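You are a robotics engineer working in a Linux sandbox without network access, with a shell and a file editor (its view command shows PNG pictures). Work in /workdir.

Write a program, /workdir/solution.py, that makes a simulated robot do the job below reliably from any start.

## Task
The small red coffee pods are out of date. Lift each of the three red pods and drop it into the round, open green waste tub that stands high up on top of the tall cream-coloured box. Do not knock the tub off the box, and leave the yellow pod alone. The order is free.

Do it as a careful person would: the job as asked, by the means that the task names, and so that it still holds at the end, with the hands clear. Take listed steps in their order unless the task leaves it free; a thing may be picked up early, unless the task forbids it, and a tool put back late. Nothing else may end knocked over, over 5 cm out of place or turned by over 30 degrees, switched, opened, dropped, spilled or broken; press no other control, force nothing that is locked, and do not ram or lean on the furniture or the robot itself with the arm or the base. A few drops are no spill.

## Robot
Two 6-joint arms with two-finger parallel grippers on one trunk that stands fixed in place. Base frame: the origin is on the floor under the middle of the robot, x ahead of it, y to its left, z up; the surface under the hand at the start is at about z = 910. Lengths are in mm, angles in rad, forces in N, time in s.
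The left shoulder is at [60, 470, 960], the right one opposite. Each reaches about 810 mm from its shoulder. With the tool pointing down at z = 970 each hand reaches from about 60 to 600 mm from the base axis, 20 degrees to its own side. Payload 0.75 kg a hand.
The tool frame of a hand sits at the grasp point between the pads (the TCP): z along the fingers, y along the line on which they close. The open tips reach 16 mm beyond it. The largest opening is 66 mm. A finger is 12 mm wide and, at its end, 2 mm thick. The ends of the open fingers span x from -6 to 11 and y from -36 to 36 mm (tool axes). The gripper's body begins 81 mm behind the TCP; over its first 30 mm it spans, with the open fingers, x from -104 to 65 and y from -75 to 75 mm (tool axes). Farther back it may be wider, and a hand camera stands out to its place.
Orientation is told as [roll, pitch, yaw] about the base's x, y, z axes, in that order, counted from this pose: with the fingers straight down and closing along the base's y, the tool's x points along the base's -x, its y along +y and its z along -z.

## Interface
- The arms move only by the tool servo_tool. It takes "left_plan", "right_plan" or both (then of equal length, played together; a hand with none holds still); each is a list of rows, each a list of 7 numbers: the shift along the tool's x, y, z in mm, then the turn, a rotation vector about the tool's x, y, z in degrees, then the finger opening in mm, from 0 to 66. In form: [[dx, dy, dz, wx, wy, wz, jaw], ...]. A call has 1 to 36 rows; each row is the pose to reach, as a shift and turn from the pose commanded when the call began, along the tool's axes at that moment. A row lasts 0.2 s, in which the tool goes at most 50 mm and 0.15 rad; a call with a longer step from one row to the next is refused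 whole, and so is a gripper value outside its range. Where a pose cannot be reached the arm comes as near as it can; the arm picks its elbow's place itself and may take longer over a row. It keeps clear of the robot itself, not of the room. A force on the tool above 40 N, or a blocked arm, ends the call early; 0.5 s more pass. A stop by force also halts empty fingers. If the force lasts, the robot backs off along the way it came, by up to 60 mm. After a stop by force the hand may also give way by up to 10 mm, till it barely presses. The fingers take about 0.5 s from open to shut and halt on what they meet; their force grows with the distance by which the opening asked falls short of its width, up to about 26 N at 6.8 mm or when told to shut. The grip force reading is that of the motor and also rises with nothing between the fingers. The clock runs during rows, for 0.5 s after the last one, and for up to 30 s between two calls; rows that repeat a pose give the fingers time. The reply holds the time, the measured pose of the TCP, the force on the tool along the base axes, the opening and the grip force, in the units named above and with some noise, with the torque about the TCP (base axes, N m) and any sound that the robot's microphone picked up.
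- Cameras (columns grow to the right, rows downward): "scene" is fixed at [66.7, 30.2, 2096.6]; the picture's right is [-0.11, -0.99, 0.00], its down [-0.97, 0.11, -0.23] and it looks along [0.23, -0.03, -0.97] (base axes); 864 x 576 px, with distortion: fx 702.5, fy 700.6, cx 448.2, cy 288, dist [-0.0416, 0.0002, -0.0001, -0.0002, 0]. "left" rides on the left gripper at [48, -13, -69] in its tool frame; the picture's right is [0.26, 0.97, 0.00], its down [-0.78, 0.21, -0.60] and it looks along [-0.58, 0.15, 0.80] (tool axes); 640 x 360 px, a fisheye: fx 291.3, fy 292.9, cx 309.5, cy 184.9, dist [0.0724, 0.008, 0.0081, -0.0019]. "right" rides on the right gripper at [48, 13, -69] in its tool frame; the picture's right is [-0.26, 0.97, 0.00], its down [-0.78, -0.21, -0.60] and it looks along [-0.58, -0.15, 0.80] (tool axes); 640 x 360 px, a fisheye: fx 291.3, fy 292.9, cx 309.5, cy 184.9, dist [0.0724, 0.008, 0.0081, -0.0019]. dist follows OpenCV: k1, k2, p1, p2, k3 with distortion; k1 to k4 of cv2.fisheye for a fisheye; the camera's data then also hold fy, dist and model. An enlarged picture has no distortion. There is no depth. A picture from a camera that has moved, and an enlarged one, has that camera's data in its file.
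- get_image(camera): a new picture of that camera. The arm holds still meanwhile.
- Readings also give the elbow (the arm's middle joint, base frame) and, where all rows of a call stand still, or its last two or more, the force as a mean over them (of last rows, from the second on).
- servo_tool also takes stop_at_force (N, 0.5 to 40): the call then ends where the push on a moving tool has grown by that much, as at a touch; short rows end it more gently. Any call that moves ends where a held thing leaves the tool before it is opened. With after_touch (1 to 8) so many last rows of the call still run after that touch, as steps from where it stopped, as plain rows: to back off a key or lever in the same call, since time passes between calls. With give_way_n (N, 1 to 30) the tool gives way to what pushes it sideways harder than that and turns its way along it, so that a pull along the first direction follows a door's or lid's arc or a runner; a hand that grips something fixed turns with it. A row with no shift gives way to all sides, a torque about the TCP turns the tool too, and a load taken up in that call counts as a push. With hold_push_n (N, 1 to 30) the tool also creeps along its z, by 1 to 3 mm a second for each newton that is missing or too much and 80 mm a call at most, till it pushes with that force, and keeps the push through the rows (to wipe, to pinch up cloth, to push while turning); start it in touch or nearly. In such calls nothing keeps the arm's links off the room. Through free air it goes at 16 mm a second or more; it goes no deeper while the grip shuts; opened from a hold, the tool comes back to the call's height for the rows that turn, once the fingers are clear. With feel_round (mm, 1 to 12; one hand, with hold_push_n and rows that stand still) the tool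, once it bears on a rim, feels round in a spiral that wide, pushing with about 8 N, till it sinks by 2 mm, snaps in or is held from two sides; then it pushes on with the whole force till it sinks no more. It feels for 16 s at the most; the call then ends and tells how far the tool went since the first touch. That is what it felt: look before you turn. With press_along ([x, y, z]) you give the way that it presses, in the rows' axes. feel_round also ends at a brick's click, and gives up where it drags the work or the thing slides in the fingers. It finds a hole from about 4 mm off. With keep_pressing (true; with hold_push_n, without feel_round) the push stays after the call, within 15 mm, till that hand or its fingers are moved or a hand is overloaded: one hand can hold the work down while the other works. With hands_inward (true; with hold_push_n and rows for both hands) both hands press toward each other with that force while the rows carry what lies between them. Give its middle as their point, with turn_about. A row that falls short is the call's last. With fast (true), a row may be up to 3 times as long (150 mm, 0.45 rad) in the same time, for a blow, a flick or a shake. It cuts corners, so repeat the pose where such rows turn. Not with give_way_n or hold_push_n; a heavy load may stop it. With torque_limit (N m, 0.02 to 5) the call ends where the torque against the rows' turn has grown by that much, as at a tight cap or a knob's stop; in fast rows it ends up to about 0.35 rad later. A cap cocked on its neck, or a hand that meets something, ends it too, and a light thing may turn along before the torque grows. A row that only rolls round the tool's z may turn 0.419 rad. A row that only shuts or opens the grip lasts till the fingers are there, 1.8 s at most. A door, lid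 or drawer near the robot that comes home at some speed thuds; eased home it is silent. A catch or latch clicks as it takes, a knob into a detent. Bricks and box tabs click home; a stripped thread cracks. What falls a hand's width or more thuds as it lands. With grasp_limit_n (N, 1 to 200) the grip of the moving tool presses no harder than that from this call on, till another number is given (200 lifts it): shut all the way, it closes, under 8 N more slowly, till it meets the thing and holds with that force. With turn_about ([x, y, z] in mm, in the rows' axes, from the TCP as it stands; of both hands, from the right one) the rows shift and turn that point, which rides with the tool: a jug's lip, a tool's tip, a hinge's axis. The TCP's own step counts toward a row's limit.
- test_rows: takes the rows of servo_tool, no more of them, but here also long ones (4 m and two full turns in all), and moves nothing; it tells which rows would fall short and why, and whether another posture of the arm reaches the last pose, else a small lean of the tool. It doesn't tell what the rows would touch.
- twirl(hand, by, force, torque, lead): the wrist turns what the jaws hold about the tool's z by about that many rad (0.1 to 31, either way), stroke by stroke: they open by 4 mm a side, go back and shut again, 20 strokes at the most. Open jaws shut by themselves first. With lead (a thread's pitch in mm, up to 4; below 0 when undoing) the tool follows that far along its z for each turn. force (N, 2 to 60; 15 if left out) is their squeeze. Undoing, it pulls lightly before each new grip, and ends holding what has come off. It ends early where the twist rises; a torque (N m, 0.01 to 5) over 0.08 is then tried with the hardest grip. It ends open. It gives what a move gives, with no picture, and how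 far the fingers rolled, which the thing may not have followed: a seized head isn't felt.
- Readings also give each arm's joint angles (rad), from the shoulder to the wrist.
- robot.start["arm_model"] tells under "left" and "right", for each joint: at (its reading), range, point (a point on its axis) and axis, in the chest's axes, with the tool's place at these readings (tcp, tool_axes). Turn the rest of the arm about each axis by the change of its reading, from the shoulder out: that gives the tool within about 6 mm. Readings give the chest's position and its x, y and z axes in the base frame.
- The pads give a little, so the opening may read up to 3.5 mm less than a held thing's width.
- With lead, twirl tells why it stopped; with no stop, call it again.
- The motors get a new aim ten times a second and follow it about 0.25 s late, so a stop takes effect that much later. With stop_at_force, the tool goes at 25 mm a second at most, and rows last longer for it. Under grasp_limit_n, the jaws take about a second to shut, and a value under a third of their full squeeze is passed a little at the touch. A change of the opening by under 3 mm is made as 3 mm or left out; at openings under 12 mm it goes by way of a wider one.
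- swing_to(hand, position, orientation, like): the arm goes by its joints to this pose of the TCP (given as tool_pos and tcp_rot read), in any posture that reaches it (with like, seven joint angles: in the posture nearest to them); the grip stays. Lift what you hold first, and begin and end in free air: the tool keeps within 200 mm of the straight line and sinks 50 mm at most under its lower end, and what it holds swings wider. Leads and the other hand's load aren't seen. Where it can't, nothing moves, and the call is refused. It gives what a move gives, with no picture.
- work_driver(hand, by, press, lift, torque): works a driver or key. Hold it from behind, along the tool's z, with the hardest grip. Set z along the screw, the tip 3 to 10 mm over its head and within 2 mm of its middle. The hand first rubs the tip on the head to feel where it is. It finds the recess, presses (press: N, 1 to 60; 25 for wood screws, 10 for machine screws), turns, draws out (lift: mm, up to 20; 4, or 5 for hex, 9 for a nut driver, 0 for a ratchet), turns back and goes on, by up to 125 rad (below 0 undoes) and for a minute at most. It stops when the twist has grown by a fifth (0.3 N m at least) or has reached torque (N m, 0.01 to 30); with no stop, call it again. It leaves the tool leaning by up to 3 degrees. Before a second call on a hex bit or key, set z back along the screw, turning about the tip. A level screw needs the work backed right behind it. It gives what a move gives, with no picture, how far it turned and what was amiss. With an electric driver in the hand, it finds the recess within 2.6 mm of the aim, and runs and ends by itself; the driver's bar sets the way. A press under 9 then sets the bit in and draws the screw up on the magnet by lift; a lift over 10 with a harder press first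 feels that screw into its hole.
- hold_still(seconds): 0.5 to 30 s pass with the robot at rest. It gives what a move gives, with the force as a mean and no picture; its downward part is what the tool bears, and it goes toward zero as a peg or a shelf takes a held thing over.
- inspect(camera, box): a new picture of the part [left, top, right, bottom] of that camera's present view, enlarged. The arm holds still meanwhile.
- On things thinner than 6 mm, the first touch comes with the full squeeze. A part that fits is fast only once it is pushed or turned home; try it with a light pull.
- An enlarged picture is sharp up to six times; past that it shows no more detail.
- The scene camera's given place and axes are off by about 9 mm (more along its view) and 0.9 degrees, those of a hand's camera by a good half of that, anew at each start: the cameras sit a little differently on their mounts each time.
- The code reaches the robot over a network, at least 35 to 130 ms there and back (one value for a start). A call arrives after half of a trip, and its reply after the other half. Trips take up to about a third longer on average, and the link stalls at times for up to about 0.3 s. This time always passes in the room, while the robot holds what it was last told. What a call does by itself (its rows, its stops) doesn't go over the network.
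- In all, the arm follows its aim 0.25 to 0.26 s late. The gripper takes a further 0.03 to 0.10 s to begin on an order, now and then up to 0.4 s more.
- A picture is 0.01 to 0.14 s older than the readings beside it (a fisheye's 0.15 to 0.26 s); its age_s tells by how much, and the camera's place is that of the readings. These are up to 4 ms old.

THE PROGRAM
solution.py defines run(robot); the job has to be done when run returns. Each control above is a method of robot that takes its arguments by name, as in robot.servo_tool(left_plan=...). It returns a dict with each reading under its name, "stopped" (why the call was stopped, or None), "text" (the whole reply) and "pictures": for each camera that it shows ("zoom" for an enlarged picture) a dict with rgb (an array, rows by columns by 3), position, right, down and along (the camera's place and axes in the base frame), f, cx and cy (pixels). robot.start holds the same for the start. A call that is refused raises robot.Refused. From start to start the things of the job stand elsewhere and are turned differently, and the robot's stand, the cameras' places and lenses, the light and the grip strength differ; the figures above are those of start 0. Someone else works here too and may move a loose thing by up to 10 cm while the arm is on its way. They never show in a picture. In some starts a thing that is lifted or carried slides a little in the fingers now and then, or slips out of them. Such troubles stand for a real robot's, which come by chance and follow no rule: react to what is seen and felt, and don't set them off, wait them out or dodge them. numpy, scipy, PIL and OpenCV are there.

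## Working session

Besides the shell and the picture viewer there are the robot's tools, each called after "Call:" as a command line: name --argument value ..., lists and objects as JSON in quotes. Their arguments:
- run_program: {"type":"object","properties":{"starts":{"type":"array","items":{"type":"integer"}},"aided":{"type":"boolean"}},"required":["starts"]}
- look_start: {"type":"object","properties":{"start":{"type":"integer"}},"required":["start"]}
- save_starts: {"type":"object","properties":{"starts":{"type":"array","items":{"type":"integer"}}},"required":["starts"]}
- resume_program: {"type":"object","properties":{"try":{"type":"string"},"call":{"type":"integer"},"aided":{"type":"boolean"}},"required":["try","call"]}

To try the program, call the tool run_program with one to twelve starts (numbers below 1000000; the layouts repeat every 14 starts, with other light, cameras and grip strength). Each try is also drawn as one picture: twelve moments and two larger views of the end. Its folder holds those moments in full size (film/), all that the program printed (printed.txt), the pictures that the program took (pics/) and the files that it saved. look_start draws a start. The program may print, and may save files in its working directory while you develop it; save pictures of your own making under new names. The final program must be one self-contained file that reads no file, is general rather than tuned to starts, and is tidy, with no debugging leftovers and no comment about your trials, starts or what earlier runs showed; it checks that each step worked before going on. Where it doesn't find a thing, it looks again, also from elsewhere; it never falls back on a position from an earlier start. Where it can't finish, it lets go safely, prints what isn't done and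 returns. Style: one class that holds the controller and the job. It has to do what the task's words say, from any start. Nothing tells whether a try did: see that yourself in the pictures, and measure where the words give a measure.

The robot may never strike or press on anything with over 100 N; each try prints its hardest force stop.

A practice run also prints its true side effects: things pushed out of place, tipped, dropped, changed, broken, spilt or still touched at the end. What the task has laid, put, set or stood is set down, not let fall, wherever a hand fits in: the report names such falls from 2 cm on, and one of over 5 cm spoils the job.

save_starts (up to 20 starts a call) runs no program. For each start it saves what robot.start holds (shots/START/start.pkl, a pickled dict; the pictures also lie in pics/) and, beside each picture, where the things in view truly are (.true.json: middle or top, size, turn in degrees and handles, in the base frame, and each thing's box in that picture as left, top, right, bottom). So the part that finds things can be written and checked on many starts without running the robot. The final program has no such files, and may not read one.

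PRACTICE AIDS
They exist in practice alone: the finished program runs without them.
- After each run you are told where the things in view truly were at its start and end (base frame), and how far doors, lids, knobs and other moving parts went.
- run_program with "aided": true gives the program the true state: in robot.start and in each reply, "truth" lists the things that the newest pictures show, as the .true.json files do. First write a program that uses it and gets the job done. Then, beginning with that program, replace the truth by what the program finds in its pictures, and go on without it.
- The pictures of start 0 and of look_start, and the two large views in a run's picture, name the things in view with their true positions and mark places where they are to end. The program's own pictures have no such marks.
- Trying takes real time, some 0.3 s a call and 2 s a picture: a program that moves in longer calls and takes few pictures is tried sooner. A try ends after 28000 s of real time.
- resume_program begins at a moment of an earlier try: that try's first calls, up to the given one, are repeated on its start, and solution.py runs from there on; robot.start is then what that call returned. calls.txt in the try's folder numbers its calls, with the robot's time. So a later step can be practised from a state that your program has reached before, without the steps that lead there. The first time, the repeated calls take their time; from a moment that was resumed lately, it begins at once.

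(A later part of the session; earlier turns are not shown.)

View /workdir/dev/m1.png

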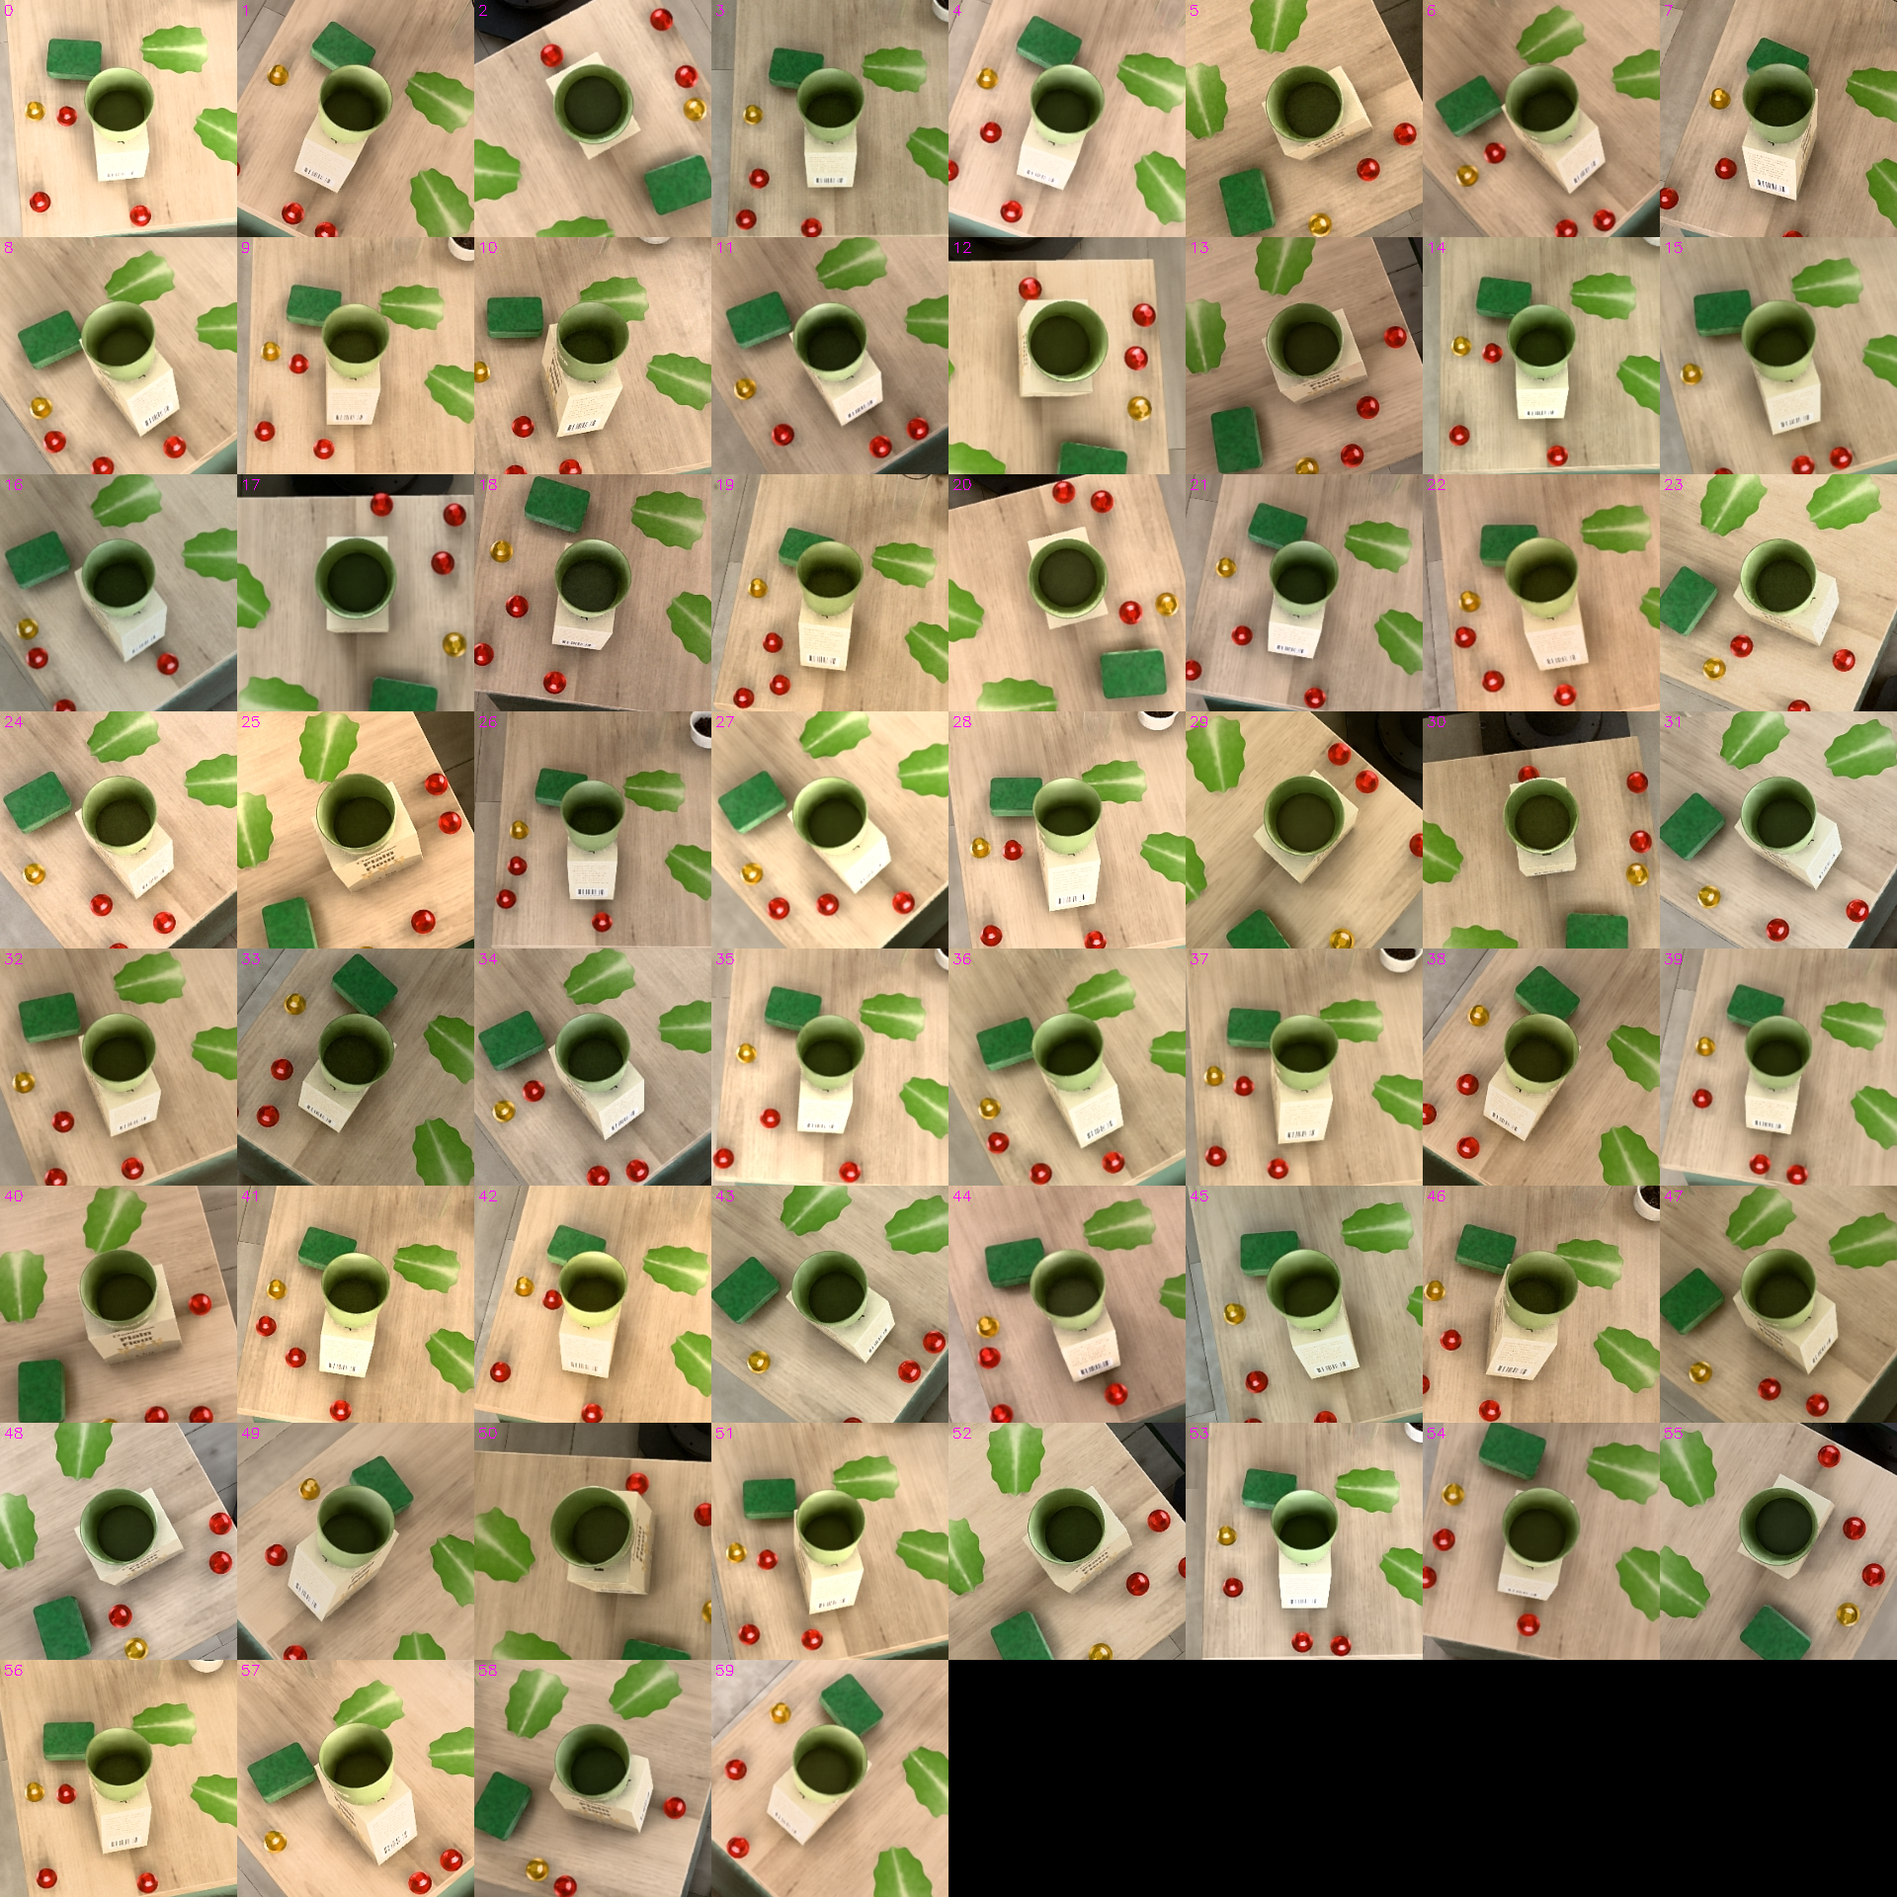

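```bash
cd /workdir && ls . dev runs && cat dev/base.py && cat dev/core0.py
```

```text
.:
dev
pics
runs
shots
solution.py
start0

dev:
base.py
carve.py
core0.py
e1.py
e2.py
feat.py
fitfinger.py
fitfinger2.py
fitpod.py
hull.npy
m1.png
m2.png
mont.py
ov.py
ov0.png
ov1.png
ov2.png
ov3.png
ov4.png
showlog.py
t1.py
z0.png
z1.png
z2.png
z3.png
z4.png
z5.png
z6.png

runs:
002_start0
003_start0
003_start3
import numpy as np, cv2, pickle
from scipy.spatial.transform import Rotation as Rot
R0=np.diag([-1.,1,-1])
def rot_of(rpy): return Rot.from_euler('xyz',rpy).as_matrix()@R0
def orient(az,tilt,roll=0):
    return Rot.from_euler('z',az,degrees=True).as_matrix()@Rot.from_euler('y',-tilt,degrees=True).as_matrix()@R0@Rot.from_euler('z',roll,degrees=True).as_matrix()
def project(pic,P):
    P=np.atleast_2d(P)-pic['position']
    x,y,z=P@pic['right'],P@pic['down'],P@pic['along']
    d=pic.get('dist'); fy=pic.get('fy',pic['f'])
    if pic.get('model')=='fisheye':
        r=np.hypot(x,y)+1e-12; t=np.arctan2(r,z); td=t*(1+d[0]*t**2+d[1]*t**4+d[2]*t**6+d[3]*t**8)
        a,b=x/r*td,y/r*td
    else:
        a,b=x/z,y/z
        if d is not None:
            r2=a*a+b*b; k=1+d[0]*r2+d[1]*r2**2+d[4]*r2**3
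            a,b=a*k+2*d[2]*a*b+d[3]*(r2+2*a*a), b*k+d[2]*(r2+2*b*b)+2*d[3]*a*b
    return np.c_[pic['f']*a+pic['cx'],fy*b+pic['cy']]
class Arm:
    def __init__(s,robot,side):
        s.r=robot; s.side=side; s.last=robot.start
        s.p=np.array(s.last[side+'_tool_pos']); s.R=rot_of(s.last[side+'_tcp_rot']); s.jaw=66
    def meas(s): return np.array(s.last[s.side+'_tool_pos']),rot_of(s.last[s.side+'_tcp_rot'])
    def go(s,p=None,R=None,jaw=None,step=35,turn=0.12,hold=0,**kw):
        p=s.p if p is None else np.array(p,float); R=s.R if R is None else R; jaw=s.jaw if jaw is None else jaw
        while True:
            d=s.R.T@(p-s.p); w=Rot.from_matrix(s.R.T@R).as_rotvec()
            n=max(1,int(np.ceil(max(np.linalg.norm(d)/step,np.linalg.norm(w)/turn))))
            m=min(n,36-hold)
            rows=[[*map(float,d*k/n),*map(float,np.degrees(w)*k/n),jaw] for k in range(1,m+1)]
            rows+=[rows[-1]]*hold
            s.last=s.r.servo_tool(**{s.side+'_plan':rows},**kw)
            s.p=s.p+s.R@d*m/n; s.R=s.R@Rot.from_rotvec(w*m/n).as_matrix(); s.jaw=jaw
            if s.last['stopped']: print('STOP',s.last['stopped']); break
            if m==n: break
        mp,mR=s.meas()
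        print(s.side,'cmd',s.p.round(1),'err',(mp-s.p).round(1),np.degrees(Rot.from_matrix(mR@s.R.T).as_rotvec()).round(1),'F',s.last[s.side+'_wrist_force'],'w',s.last[s.side+'_grip_width'],s.last[s.side+'_finger_force'],'q',s.last[s.side+'_joint angles'],list(s.last.get('pictures',{})))
        return s.last
def zoom_at(robot,pic,P,half):
    u,v=project(pic,P)[0]
    return robot.inspect(camera='scene',box=[int(max(0,u-half)),int(max(0,v-half)),int(min(863,u+half)),int(min(575,v+half))])
import numpy as np, cv2, pickle
from scipy.spatial.transform import Rotation
HANDS=('left','right')
TABLE_Z=910.
POD_R,POD_H=17.5,27.
BOX_HALF=np.array([60.,40.]); BOX_H=175.; TUB_R,TUB_H=50.,70.
def rot(axis,a):
    a=np.asarray(a,float); v=np.zeros(a.shape+(3,)); v[...,'xyz'.index(axis)]=a
    return Rotation.from_rotvec(v.reshape(-1,3)).as_matrix().reshape(a.shape+(3,3))
def attitude(heading,tilt): return rot('z',heading)@rot('y',np.pi-np.asarray(tilt))
def block(xs,ys,zs,step=20):
    ax=[np.linspace(a,b,int(np.ceil((b-a)/step))+1) for a,b in (xs,ys,zs)]
    g=np.stack(np.meshgrid(*ax),-1).reshape(-1,3)
    return g[np.any((g==g.min(0))|(g==g.max(0)),1)]
FINGER=np.array([[16,-3,9,2],[10,-6,11,5],[4,-8,12,7],[-4,-12,14,11],[-12,-16,16,15],[-22,-21,19,19],[-34,-28,22,24],[-46,-32,32,29],[-58,-32,34,32],[-72,-26,26,32]],float)
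class Job:
    def __init__(s,robot):
        s.robot=robot; s.state=robot.start
        s.cmd={h:s.pose(h) for h in HANDS}; s.jaw={h:66. for h in HANDS}
        m=robot.start['arm_model']; s.arm={}
        for h in HANDS:
            pt=np.array(m[h]['point']); at=m[h]['at']; up=pt[3]-pt[1]
            s.arm[h]=dict(shoulder=pt[1]+np.array(s.state['chest position']),upper=np.linalg.norm(up),fore=np.linalg.norm(pt[5]-pt[3]),hand=np.linalg.norm(m[h]['tcp']-pt[5]),bend=np.arctan2(up[0],up[2])-at[1],range=np.delete(m[h]['range'],2,0))
    def pose(s,h): return np.array(s.state[h+'_tool_pos']),Rotation.from_euler('xyz',s.state[h+'_tcp_rot']).as_matrix()@np.diag([-1.,1,-1])
    def fk(s,h,q):
        a=s.arm[h]; q=np.atleast_2d(q); turn=rot('z',q[:,0])
        elbow=a['shoulder']+a['upper']*(turn@rot('y',q[:,1]+a['bend']))[:,:,2]
        F=turn@rot('y',q[:,1]+q[:,2]); wrist=elbow+a['fore']*F[:,:,2]
        R=F@rot('z',q[:,3])@rot('y',q[:,4])@rot('z',q[:,5])
        return wrist+a['hand']*R[:,:,2],R,wrist,elbow
    def ik(s,h,p,R):
        a=s.arm[h]; p=np.atleast_2d(p); R=np.broadcast_to(R,(len(p),3,3))
        w=p-a['hand']*R[:,:,2]-a['shoulder']; d=np.linalg.norm(w,axis=1); u,f=a['upper'],a['fore']
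        yaw=np.arctan2(w[:,1],w[:,0]); lean=np.arctan2(np.hypot(w[:,0],w[:,1]),w[:,2])
        up=lean-np.arccos(np.clip((u*u+d*d-f*f)/(2*u*d),-1,1)); fore=lean+np.arccos(np.clip((f*f+d*d-u*u)/(2*f*d),-1,1))
        W=(rot('z',yaw)@rot('y',fore)).transpose(0,2,1)@R
        q=np.c_[yaw,up-a['bend'],fore-up+a['bend'],np.arctan2(W[:,1,2],W[:,0,2]),np.arccos(W[:,2,2].clip(-1,1)),np.arctan2(W[:,2,1],-W[:,2,0])]
        ok=(d<u+f-12)&np.all((q>a['range'][:,0]+.2)&(q<a['range'][:,1]-.2),1)&(q[:,4]>.35)&(np.abs(q[:,3])<2.0)
        return q,ok
    def outline(s,h,jaw):
        f=[[x,side*(jaw/2+y),z] for z,x0,x1,t in FINGER for x in (x0,x1) for y in (0,t) for side in (-1,1)]
        side=-1 if h=='left' else 1
        return np.vstack([f,block((-32,30),(-75,75),(-100,-76)),block((45,65),sorted((4*side,26*side)),(-88,-68)),block((-106,-62),(-23,23),(-135,-97)),block((-115,-106),(-23,23),(-122,-106)),block((-32,32),(-32,32),(-200,-120),32)])
    def cloud(s,h,q,jaw):
        p,R,w,e=s.fk(h,q)
        return p[:,None]+s.outline(h,jaw)@R.transpose(0,2,1), w[:,None]+np.linspace(0,1,8)[:,None]*(e-w)[:,None]
    @staticmethod
    def upright(radial,z,top):
        dz=z-top
        return np.hypot(np.maximum(radial,0),np.maximum(dz,0))+np.minimum(np.maximum(radial,dz),0)
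    def tower_gap(s,P):
        d=np.abs((P[...,:2]-s.box[:2])@rot('z',s.box[2])[:2,:2])-BOX_HALF
        side=np.linalg.norm(np.maximum(d,0),axis=-1)+np.minimum(d.max(-1),0)
        top=TABLE_Z+BOX_H
        tub=s.upright(np.linalg.norm(P[...,:2]-s.tub[:2],axis=-1)-TUB_R,np.abs(P[...,2]-top-TUB_H/2),TUB_H/2)
        return np.minimum(s.upright(side,P[...,2],top),tub)
    def pod_gap(s,P,pods):
        g=np.full(P.shape[:-1],500.)
        for c in pods: g=np.minimum(g,s.upright(np.linalg.norm(P[...,:2]-c[:2],axis=-1)-np.interp(P[...,2]-TABLE_Z,[0,27],[17.5,11]),P[...,2],TABLE_Z+POD_H))
        return g
    def grasps(s,pod,others):
        hd,tl=[g.ravel() for g in np.meshgrid(np.radians(np.arange(-180,180,7.5)),np.radians(np.arange(10,55,5)))]
        out=[]
        for h in HANDS:
            R=attitude(hd,tl); 
            p=np.array([pod[0],pod[1],TABLE_Z])+0*R[:,0]-R@np.array([3,0,6.])
            p[:,2]=TABLE_Z+4+16*np.cos(tl)+9*np.sin(tl)
            ok=np.ones(len(p),bool); Q=[]
            for back in (0,30,60,90):
                q,o=s.ik(h,p-back*R[:,:,2],R); ok&=o; Q.append(q)
            for i in np.flatnonzero(ok):
                P,A=s.cloud(h,np.array([q[i] for q in Q]),56)
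                tg=min(s.tower_gap(P).min(),s.tower_gap(A).min()-40); pg=s.pod_gap(P,others).min()
                tb=P[0,80:,2].min()-TABLE_Z
                q=Q[0][i]
                cost=max(0,35-tg)+1.5*max(0,20-pg)+max(0,30-tb)+4*abs(q[3])+10*max(0,.7-q[4])+8*abs(tl[i]-.55)+20*max(0,.9-q[2])
                out.append((cost,h,np.degrees(hd[i]),np.degrees(tl[i]),tg,pg,tb,q,p[i],R[i]))
        return sorted(out,key=lambda o:o[0])
    def drop(s,h):
        to=s.tub[:2]-s.arm[h]['shoulder'][:2]; hd=np.arctan2(to[1],to[0])
        for tl in np.radians(np.arange(35,80,2.5)):
            R=attitude(hd,tl); p=np.array([*s.tub[:2],TABLE_Z+BOX_H+TUB_H+30])
            q,ok=s.ik(h,p,R)
            if ok[0]: return np.degrees(tl),q[0],p,R
```

```bash
cd /workdir && cat dev/e2.py && cat dev/fitpod.py && cat dev/fitfinger2.py && cat dev/mont.py dev/showlog.py
```

```text
np.set_printoptions(precision=2,suppress=True,linewidth=200)
class X(Job):
    def q(s,h): return s.ik(h,*s.cmd[h])[0][0]
    def follow(s,h,P,R,jaw=None,hold=2,**kw):
        if jaw is not None: s.jaw[h]=jaw
        for k in range(0,len(P),18):
            p0,R0=s.cmd[h]; p,r=P[k:k+18],R[k:k+18]
            rows=np.c_[(p-p0)@R0,Rotation.from_matrix(R0.T@r).as_rotvec(degrees=True),np.full(len(p),s.jaw[h])].tolist()
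            if k+18>=len(P): rows+=[rows[-1]]*hold
            s.state=s.robot.servo_tool(**{h+'_plan':rows},**kw); s.cmd[h]=(p[-1],r[-1])
            mp,mR=s.pose(h)
            print(' t',s.state['time_s'],h,'cmd',p[-1],'err',mp-p[-1],Rotation.from_matrix(mR@r[-1].T).as_rotvec(degrees=True),'F',s.state[h+'_wrist_force'],'w',s.state[h+'_grip_width'],s.state[h+'_finger_force'],s.state['stopped'],[l for l in s.state['text'].split('\n') if not l.startswith(('left','right','chest','time'))])
            if s.state['stopped']: s.cmd[h]=(mp,mR); return False
        return True
    def path(s,h,qs,step=28,**kw):
        qs=np.vstack([s.q(h),qs]); D=np.vstack([np.linspace(a,b,40) for a,b in zip(qs,qs[1:])])
        p,R,w,e=s.fk(h,D)
        d=np.maximum(np.linalg.norm(np.diff(p,axis=0),axis=1)/step,Rotation.from_matrix(R[:-1].transpose(0,2,1)@R[1:]).magnitude()/(step/300))
        c=np.r_[0,np.cumsum(d)]; n=int(c[-1]*1.3)+2; u=np.arange(1,n+1)/n; u=u-0.25*np.sin(2*np.pi*u)/(2*np.pi)
        Q=np.array([np.interp(u*c[-1],c,D[:,i]) for i in range(6)]).T
        return s.follow(h,*s.fk(h,Q)[:2],**kw)
    def gap(s,h,qs,pods):
        D=np.vstack([np.linspace(a,b,12) for a,b in zip(qs,qs[1:])]); P,A=s.cloud(h,D,s.jaw[h])
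        return min(s.tower_gap(P).min(),s.tower_gap(A).min()-40,s.pod_gap(P,pods).min()+10,P[...,2].min()-TABLE_Z)
    def travel(s,h,q1,pods):
        q0=s.q(h); need=min(40,s.gap(h,[q0,q0],pods)-2,s.gap(h,[q1,q1],pods)-2); rng=np.random.default_rng(0)
        for k in range(400):
            via=(q0+q1)/2+rng.normal(size=6)*np.array([1,1,1,.5,.5,.3])*k/400
            if via[4]>.35 and via[2]>.6 and s.gap(h,[q0,via,q1],pods)>=need: print('via',k,need); return s.path(h,[via,q1])
        raise RuntimeError('no path')
    def snap(s,h,tag,P=None):
        r=s.robot.get_image(camera=h); pic=r['pictures'][h]
        e=dict(tag=tag,pic=pic,truth=r.get('truth'),pose=s.pose(h),state={k:v for k,v in s.state.items() if k!='pictures'},target=P,hand=h)
        if P is not None:
            e['zoom']=s.robot.inspect(camera=h,box=[190,10,430,220])['pictures']['zoom']
        s.log.append(e)
    def scene(s,tag):
        r=s.robot.get_image(camera='scene'); s.log.append(dict(tag=tag,pic=r['pictures']['scene'],truth=r.get('truth'),pose=s.pose('left'),hand='scene')); return r
def run(robot):
    j=X(robot); j.log=[]; h='left'
    try:
      t=robot.start['truth']; j.tub=np.array([o['centre'] for o in t if 'tub' in o['name']][0]); j.box=np.array([*j.tub[:2],0])
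      pods=[np.array(o['centre']) for o in t if o['name']=='coffee pod'][:3]; yellow=[np.array([j.tub[0]+80,j.tub[1]+140,923])]
      while pods:
        gs=[[g for g in j.grasps(p,[o for o in pods if o is not p]+yellow) if g[1]==h][0] for p in pods]
        k=int(np.argmin([g[0] for g in gs])); pod=pods.pop(k); g=gs[k]; p,R=g[8],g[9]; p=p+[0,0,3]
        print('POD',pod,g[:7])
        j.jaw[h]=60
        j.travel(h,j.ik(h,p-120*R[:,2],R)[0][0],pods+yellow+[pod]); j.snap(h,'far',pod)
        print([o['centre'] for o in j.log[-1]['truth'] if 'pod' in o['name']])
        for back in (50,0):
            j.path(h,j.ik(h,p-back*R[:,2],R)[0],step=12); j.snap(h,f'b{back}',pod)
        j.scene('atgrasp')
        j.follow(h,*[a[None] for a in j.cmd[h]],jaw=0,hold=3,grasp_limit_n=10); j.snap(h,'closed',pod)
        j.path(h,j.ik(h,p-30*R[:,2]+[0,0,30],R)[0],step=12); j.snap(h,'lifted')
        tl,qd,pd,Rd=j.drop(h)
        pre=pd-100*Rd[:,2]*[1,1,0]+[0,0,20]
        j.travel(h,j.ik(h,pre,Rd)[0][0],pods+yellow); j.snap(h,'pre')
        j.path(h,qd[None],step=15); j.snap(h,'over',pod); j.scene('over')
        j.follow(h,*[a[None] for a in j.cmd[h]],jaw=48,hold=3)
        j.path(h,j.ik(h,pre,Rd)[0],step=20)
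      j.scene('end')
    finally:
      pickle.dump(j.log,open('log.pkl','wb'))
import sys; sys.path.insert(0,'dev')
from base import *
from scipy.optimize import least_squares
np.set_printoptions(precision=2,suppress=True,linewidth=200)
def rays(pic,uv):
    a=(uv[:,0]-pic['cx'])/pic['f']; b=(uv[:,1]-pic['cy'])/pic.get('fy',pic['f'])
    d=np.outer(a,pic['right'])+np.outer(b,pic['down'])+pic['along']; return d/np.linalg.norm(d,axis=1)[:,None]
def blob(pic,P):
    im=cv2.GaussianBlur(pic['rgb'].astype(np.float32),(0,0),1); m=((im[...,0]+im[...,2]-2*im[...,1])/(im[...,0]+20)>.3).astype(np.uint8)
    cs=[c[:,0] for c in cv2.findContours(m,cv2.RETR_EXTERNAL,cv2.CHAIN_APPROX_NONE)[0] if cv2.contourArea(c)>1500]
    return max(cs,key=len).astype(float)
ang=np.linspace(0,2*np.pi,48,endpoint=False); D=np.c_[np.cos(ang),np.sin(ang)]
data=[]
for run in ('003_start0','003_start3'):
    for e in pickle.load(open(f'runs/{run}/log.pkl','rb')):
        if e['tag'] in('far','b50','b0'):
            z=e['zoom']; r=rays(z,blob(z,e['target'])); m=r.mean(0); m/=np.linalg.norm(m); u=np.cross(m,z['down']); u/=np.linalg.norm(u); B=np.array([u,np.cross(m,u),m])
            c=r@B.T; data.append((e,B,((c[:,:2]/c[:,2:])@D.T).max(0)))
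def res1(x,sh,d):
    e,B,sup=d; prof=[(17.4,0),(17.4,sh[0]),(sh[1],sh[2]),(sh[3],sh[4])]
    M=np.vstack([np.c_[r*D,np.full(48,h)] for r,h in prof])
    c=(M@Rot.from_rotvec([x[3],x[4],0]).as_matrix().T+x[:3]-e['zoom']['position'])@B.T
    return (((c[:,:2]/c[:,2:])@D.T).max(0)-sup)*np.linalg.norm(x[:3]-e['zoom']['position'])
def res(x): return np.concatenate([res1(x[5+5*i:10+5*i],x[:5],d) for i,d in enumerate(data)])
x0=np.r_[1,11.7,21,5.5,27,np.concatenate([np.r_[d[0]['target'][:2],910,0,0] for d in data])]
for i,d in enumerate(data):
    x=x0[5+5*i:10+5*i]; x[:3]=least_squares(lambda p:res1(np.r_[p,0,0],x0[:5],d),x[:3]).x
s=least_squares(res,x0,x_scale=np.r_[[.3]*5,[1,1,1,.01,.01]*len(data)],loss='soft_l1',f_scale=.3); print(s.x[:5],np.std(s.fun))
for i,d in enumerate(data):
    x=s.x[5+5*i:10+5*i]; print(d[0]['tag'],x[:3]-[*d[0]['target'][:2],910],np.degrees(x[3:]),res1(x,s.x[:5],d).std().round(2),'in tool',(x[:3]-d[0]['pose'][0])@d[0]['pose'][1])
import sys; sys.path.insert(0,'dev')
from base import *
from scipy.optimize import least_squares
from scipy.ndimage import map_coordinates
np.set_printoptions(precision=2,suppress=True,linewidth=200)
def edges(sh,jaw):
    x0,x1,t0,a,b,c,e,dy=sh; out=[]
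    for s in(-1,1):
        h=jaw/2+dy
        A=np.array([x0-a*36,s*(h+e*36),-20]);B=np.array([x0,s*h,16]);C=np.array([x1,s*h,16]);D=np.array([x1,s*(h+t0),16]);E=np.array([x1+b*36,s*(h+t0+c*36),-20])
        for (p,q,n) in((A,B,14),(B,C,6),(D,E,14)):
            u=(np.arange(n)+.8)/(n+.6); out+=[(p+(q-p)*k,q-p,s) for k in u]
    return np.array([o[0] for o in out]),np.array([o[1] for o in out]),np.array([o[2] for o in out])
def toolcam(pic,pose):
    p,R=pose; c=dict(pic); c['position']=(pic['position']-p)@R
    for k in('right','down','along'): c[k]=pic[k]@R
    return c
def geom(c,sh,jaw,d):
    P,T,S=edges(sh,jaw); uv=project(c,P-d); t=project(c,P-d+T*.01)-uv; t/=np.linalg.norm(t,axis=1)[:,None]
    return uv,np.c_[t[:,1],-t[:,0]]*S[:,None]

items=[]
for k,run in enumerate(('003_start0','003_start3')):
    L=pickle.load(open(f'runs/{run}/log.pkl','rb')); mount=None
    for e in L:
        if e['tag'] in('far','b0','b50','closed'):
            c=toolcam(e['zoom'],e['pose']); mount=mount or c
            for key in('position','right','down','along'): c[key]=mount[key]
            items.append((k,c,e['state']['left_grip_width'],e['tag']))
L=[cv2.GaussianBlur(it[1]['rgb'].astype(np.float32).mean(2),(0,0),1) for it in items]
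def samp(l,uv): return map_coordinates(l,[uv[...,1],uv[...,0]],order=1,mode='nearest')
x=np.r_[-2.44,7.44,1.5,.3,.21,.42,.06,0,-6.65,4,-4.2,.2,3.1,-3.9]
for rng in (2,1.5,1,1,.7,.7):
    obs=[];W=[]
    for (k,c,jaw,tag),l in zip(items,L):
        uv,nn=geom(c,x[:8],jaw,x[8+3*k:11+3*k]); t=np.linspace(-1,1,61)*rng*c['f']/90; U=uv[:,None]+t[:,None]*nn[:,None]
        g=samp(l,U+nn[:,None]*.7)-samp(l,U-nn[:,None]*.7); obs.append(U[np.arange(len(U)),g.argmax(1)]); W.append((g.max(1)>12)&(uv.min(1)>5)&(uv.max(1)<635))
    def r1(x,i):
        k,c,jaw,tag=items[i]; uv,nn=geom(c,x[:8],jaw,x[8+3*k:11+3*k]); return (((obs[i]-uv)*nn).sum(1)*90/c['f'])[W[i]]
    s=least_squares(lambda x:np.r_[np.concatenate([r1(x,i) for i in range(len(items))]),(x[0]+x[1]-5)*30],x,loss='soft_l1',f_scale=.1); x=s.x; print(x,np.median(np.abs(s.fun)))
print([(items[i][3],np.median(np.abs(r1(x,i))).round(2),W[i].sum()) for i in range(len(items))])
ims=[]
for i in (2,3,7):
    k,c,jaw,tag=items[i]; im=c['rgb'][:,:,::-1].copy()
    for u in geom(c,x[:8],jaw,x[8+3*k:11+3*k])[0]: cv2.circle(im,tuple(u.round().astype(int)),1,(255,0,255),-1)
    ims.append(im)
cv2.imwrite('dev/m1.png',np.hstack(ims)); print({k:v for k,v in items[0][1].items() if k!='rgb'})
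import sys,cv2,numpy as np
out,cols,scale=sys.argv[1],int(sys.argv[2]),float(sys.argv[3])
ims=[cv2.imread(f) for f in sys.argv[4:]]
for im,f in zip(ims,sys.argv[4:]): cv2.putText(im,'/'.join(f.split('/')[-3:]).replace('/pics',''),(4,14),0,0.5,(255,0,255),1)
h=max(i.shape[0] for i in ims); w=max(i.shape[1] for i in ims)
ims=[cv2.copyMakeBorder(i,0,h-i.shape[0],0,w-i.shape[1],0) for i in ims]
while len(ims)%cols: ims.append(np.zeros((h,w,3),np.uint8))
m=np.vstack([np.hstack(ims[k:k+cols]) for k in range(0,len(ims),cols)])
cv2.imwrite(out,cv2.resize(m,None,fx=scale,fy=scale,interpolation=cv2.INTER_AREA))
import sys,pickle,cv2,numpy as np
log=pickle.load(open(sys.argv[1]+'/log.pkl','rb')); tags=sys.argv[2].split(','); key=sys.argv[3]; cols=int(sys.argv[4]); sc=float(sys.argv[5])
ims=[]
for e in log:
    if e['tag'] in tags and key in e:
        im=e[key]['rgb'][:,:,::-1].copy(); cv2.putText(im,e['tag'],(4,20),0,0.7,(255,0,255),2); ims.append(im)
h=max(i.shape[0] for i in ims); w=max(i.shape[1] for i in ims)
ims=[cv2.copyMakeBorder(i,0,h-i.shape[0],0,w-i.shape[1],0) for i in ims]
while len(ims)%cols: ims.append(np.zeros((h,w,3),np.uint8))
cv2.imwrite(sys.argv[6],cv2.resize(np.vstack([np.hstack(ims[k:k+cols]) for k in range(0,len(ims),cols)]),None,fx=sc,fy=sc,interpolation=cv2.INTER_AREA))
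```

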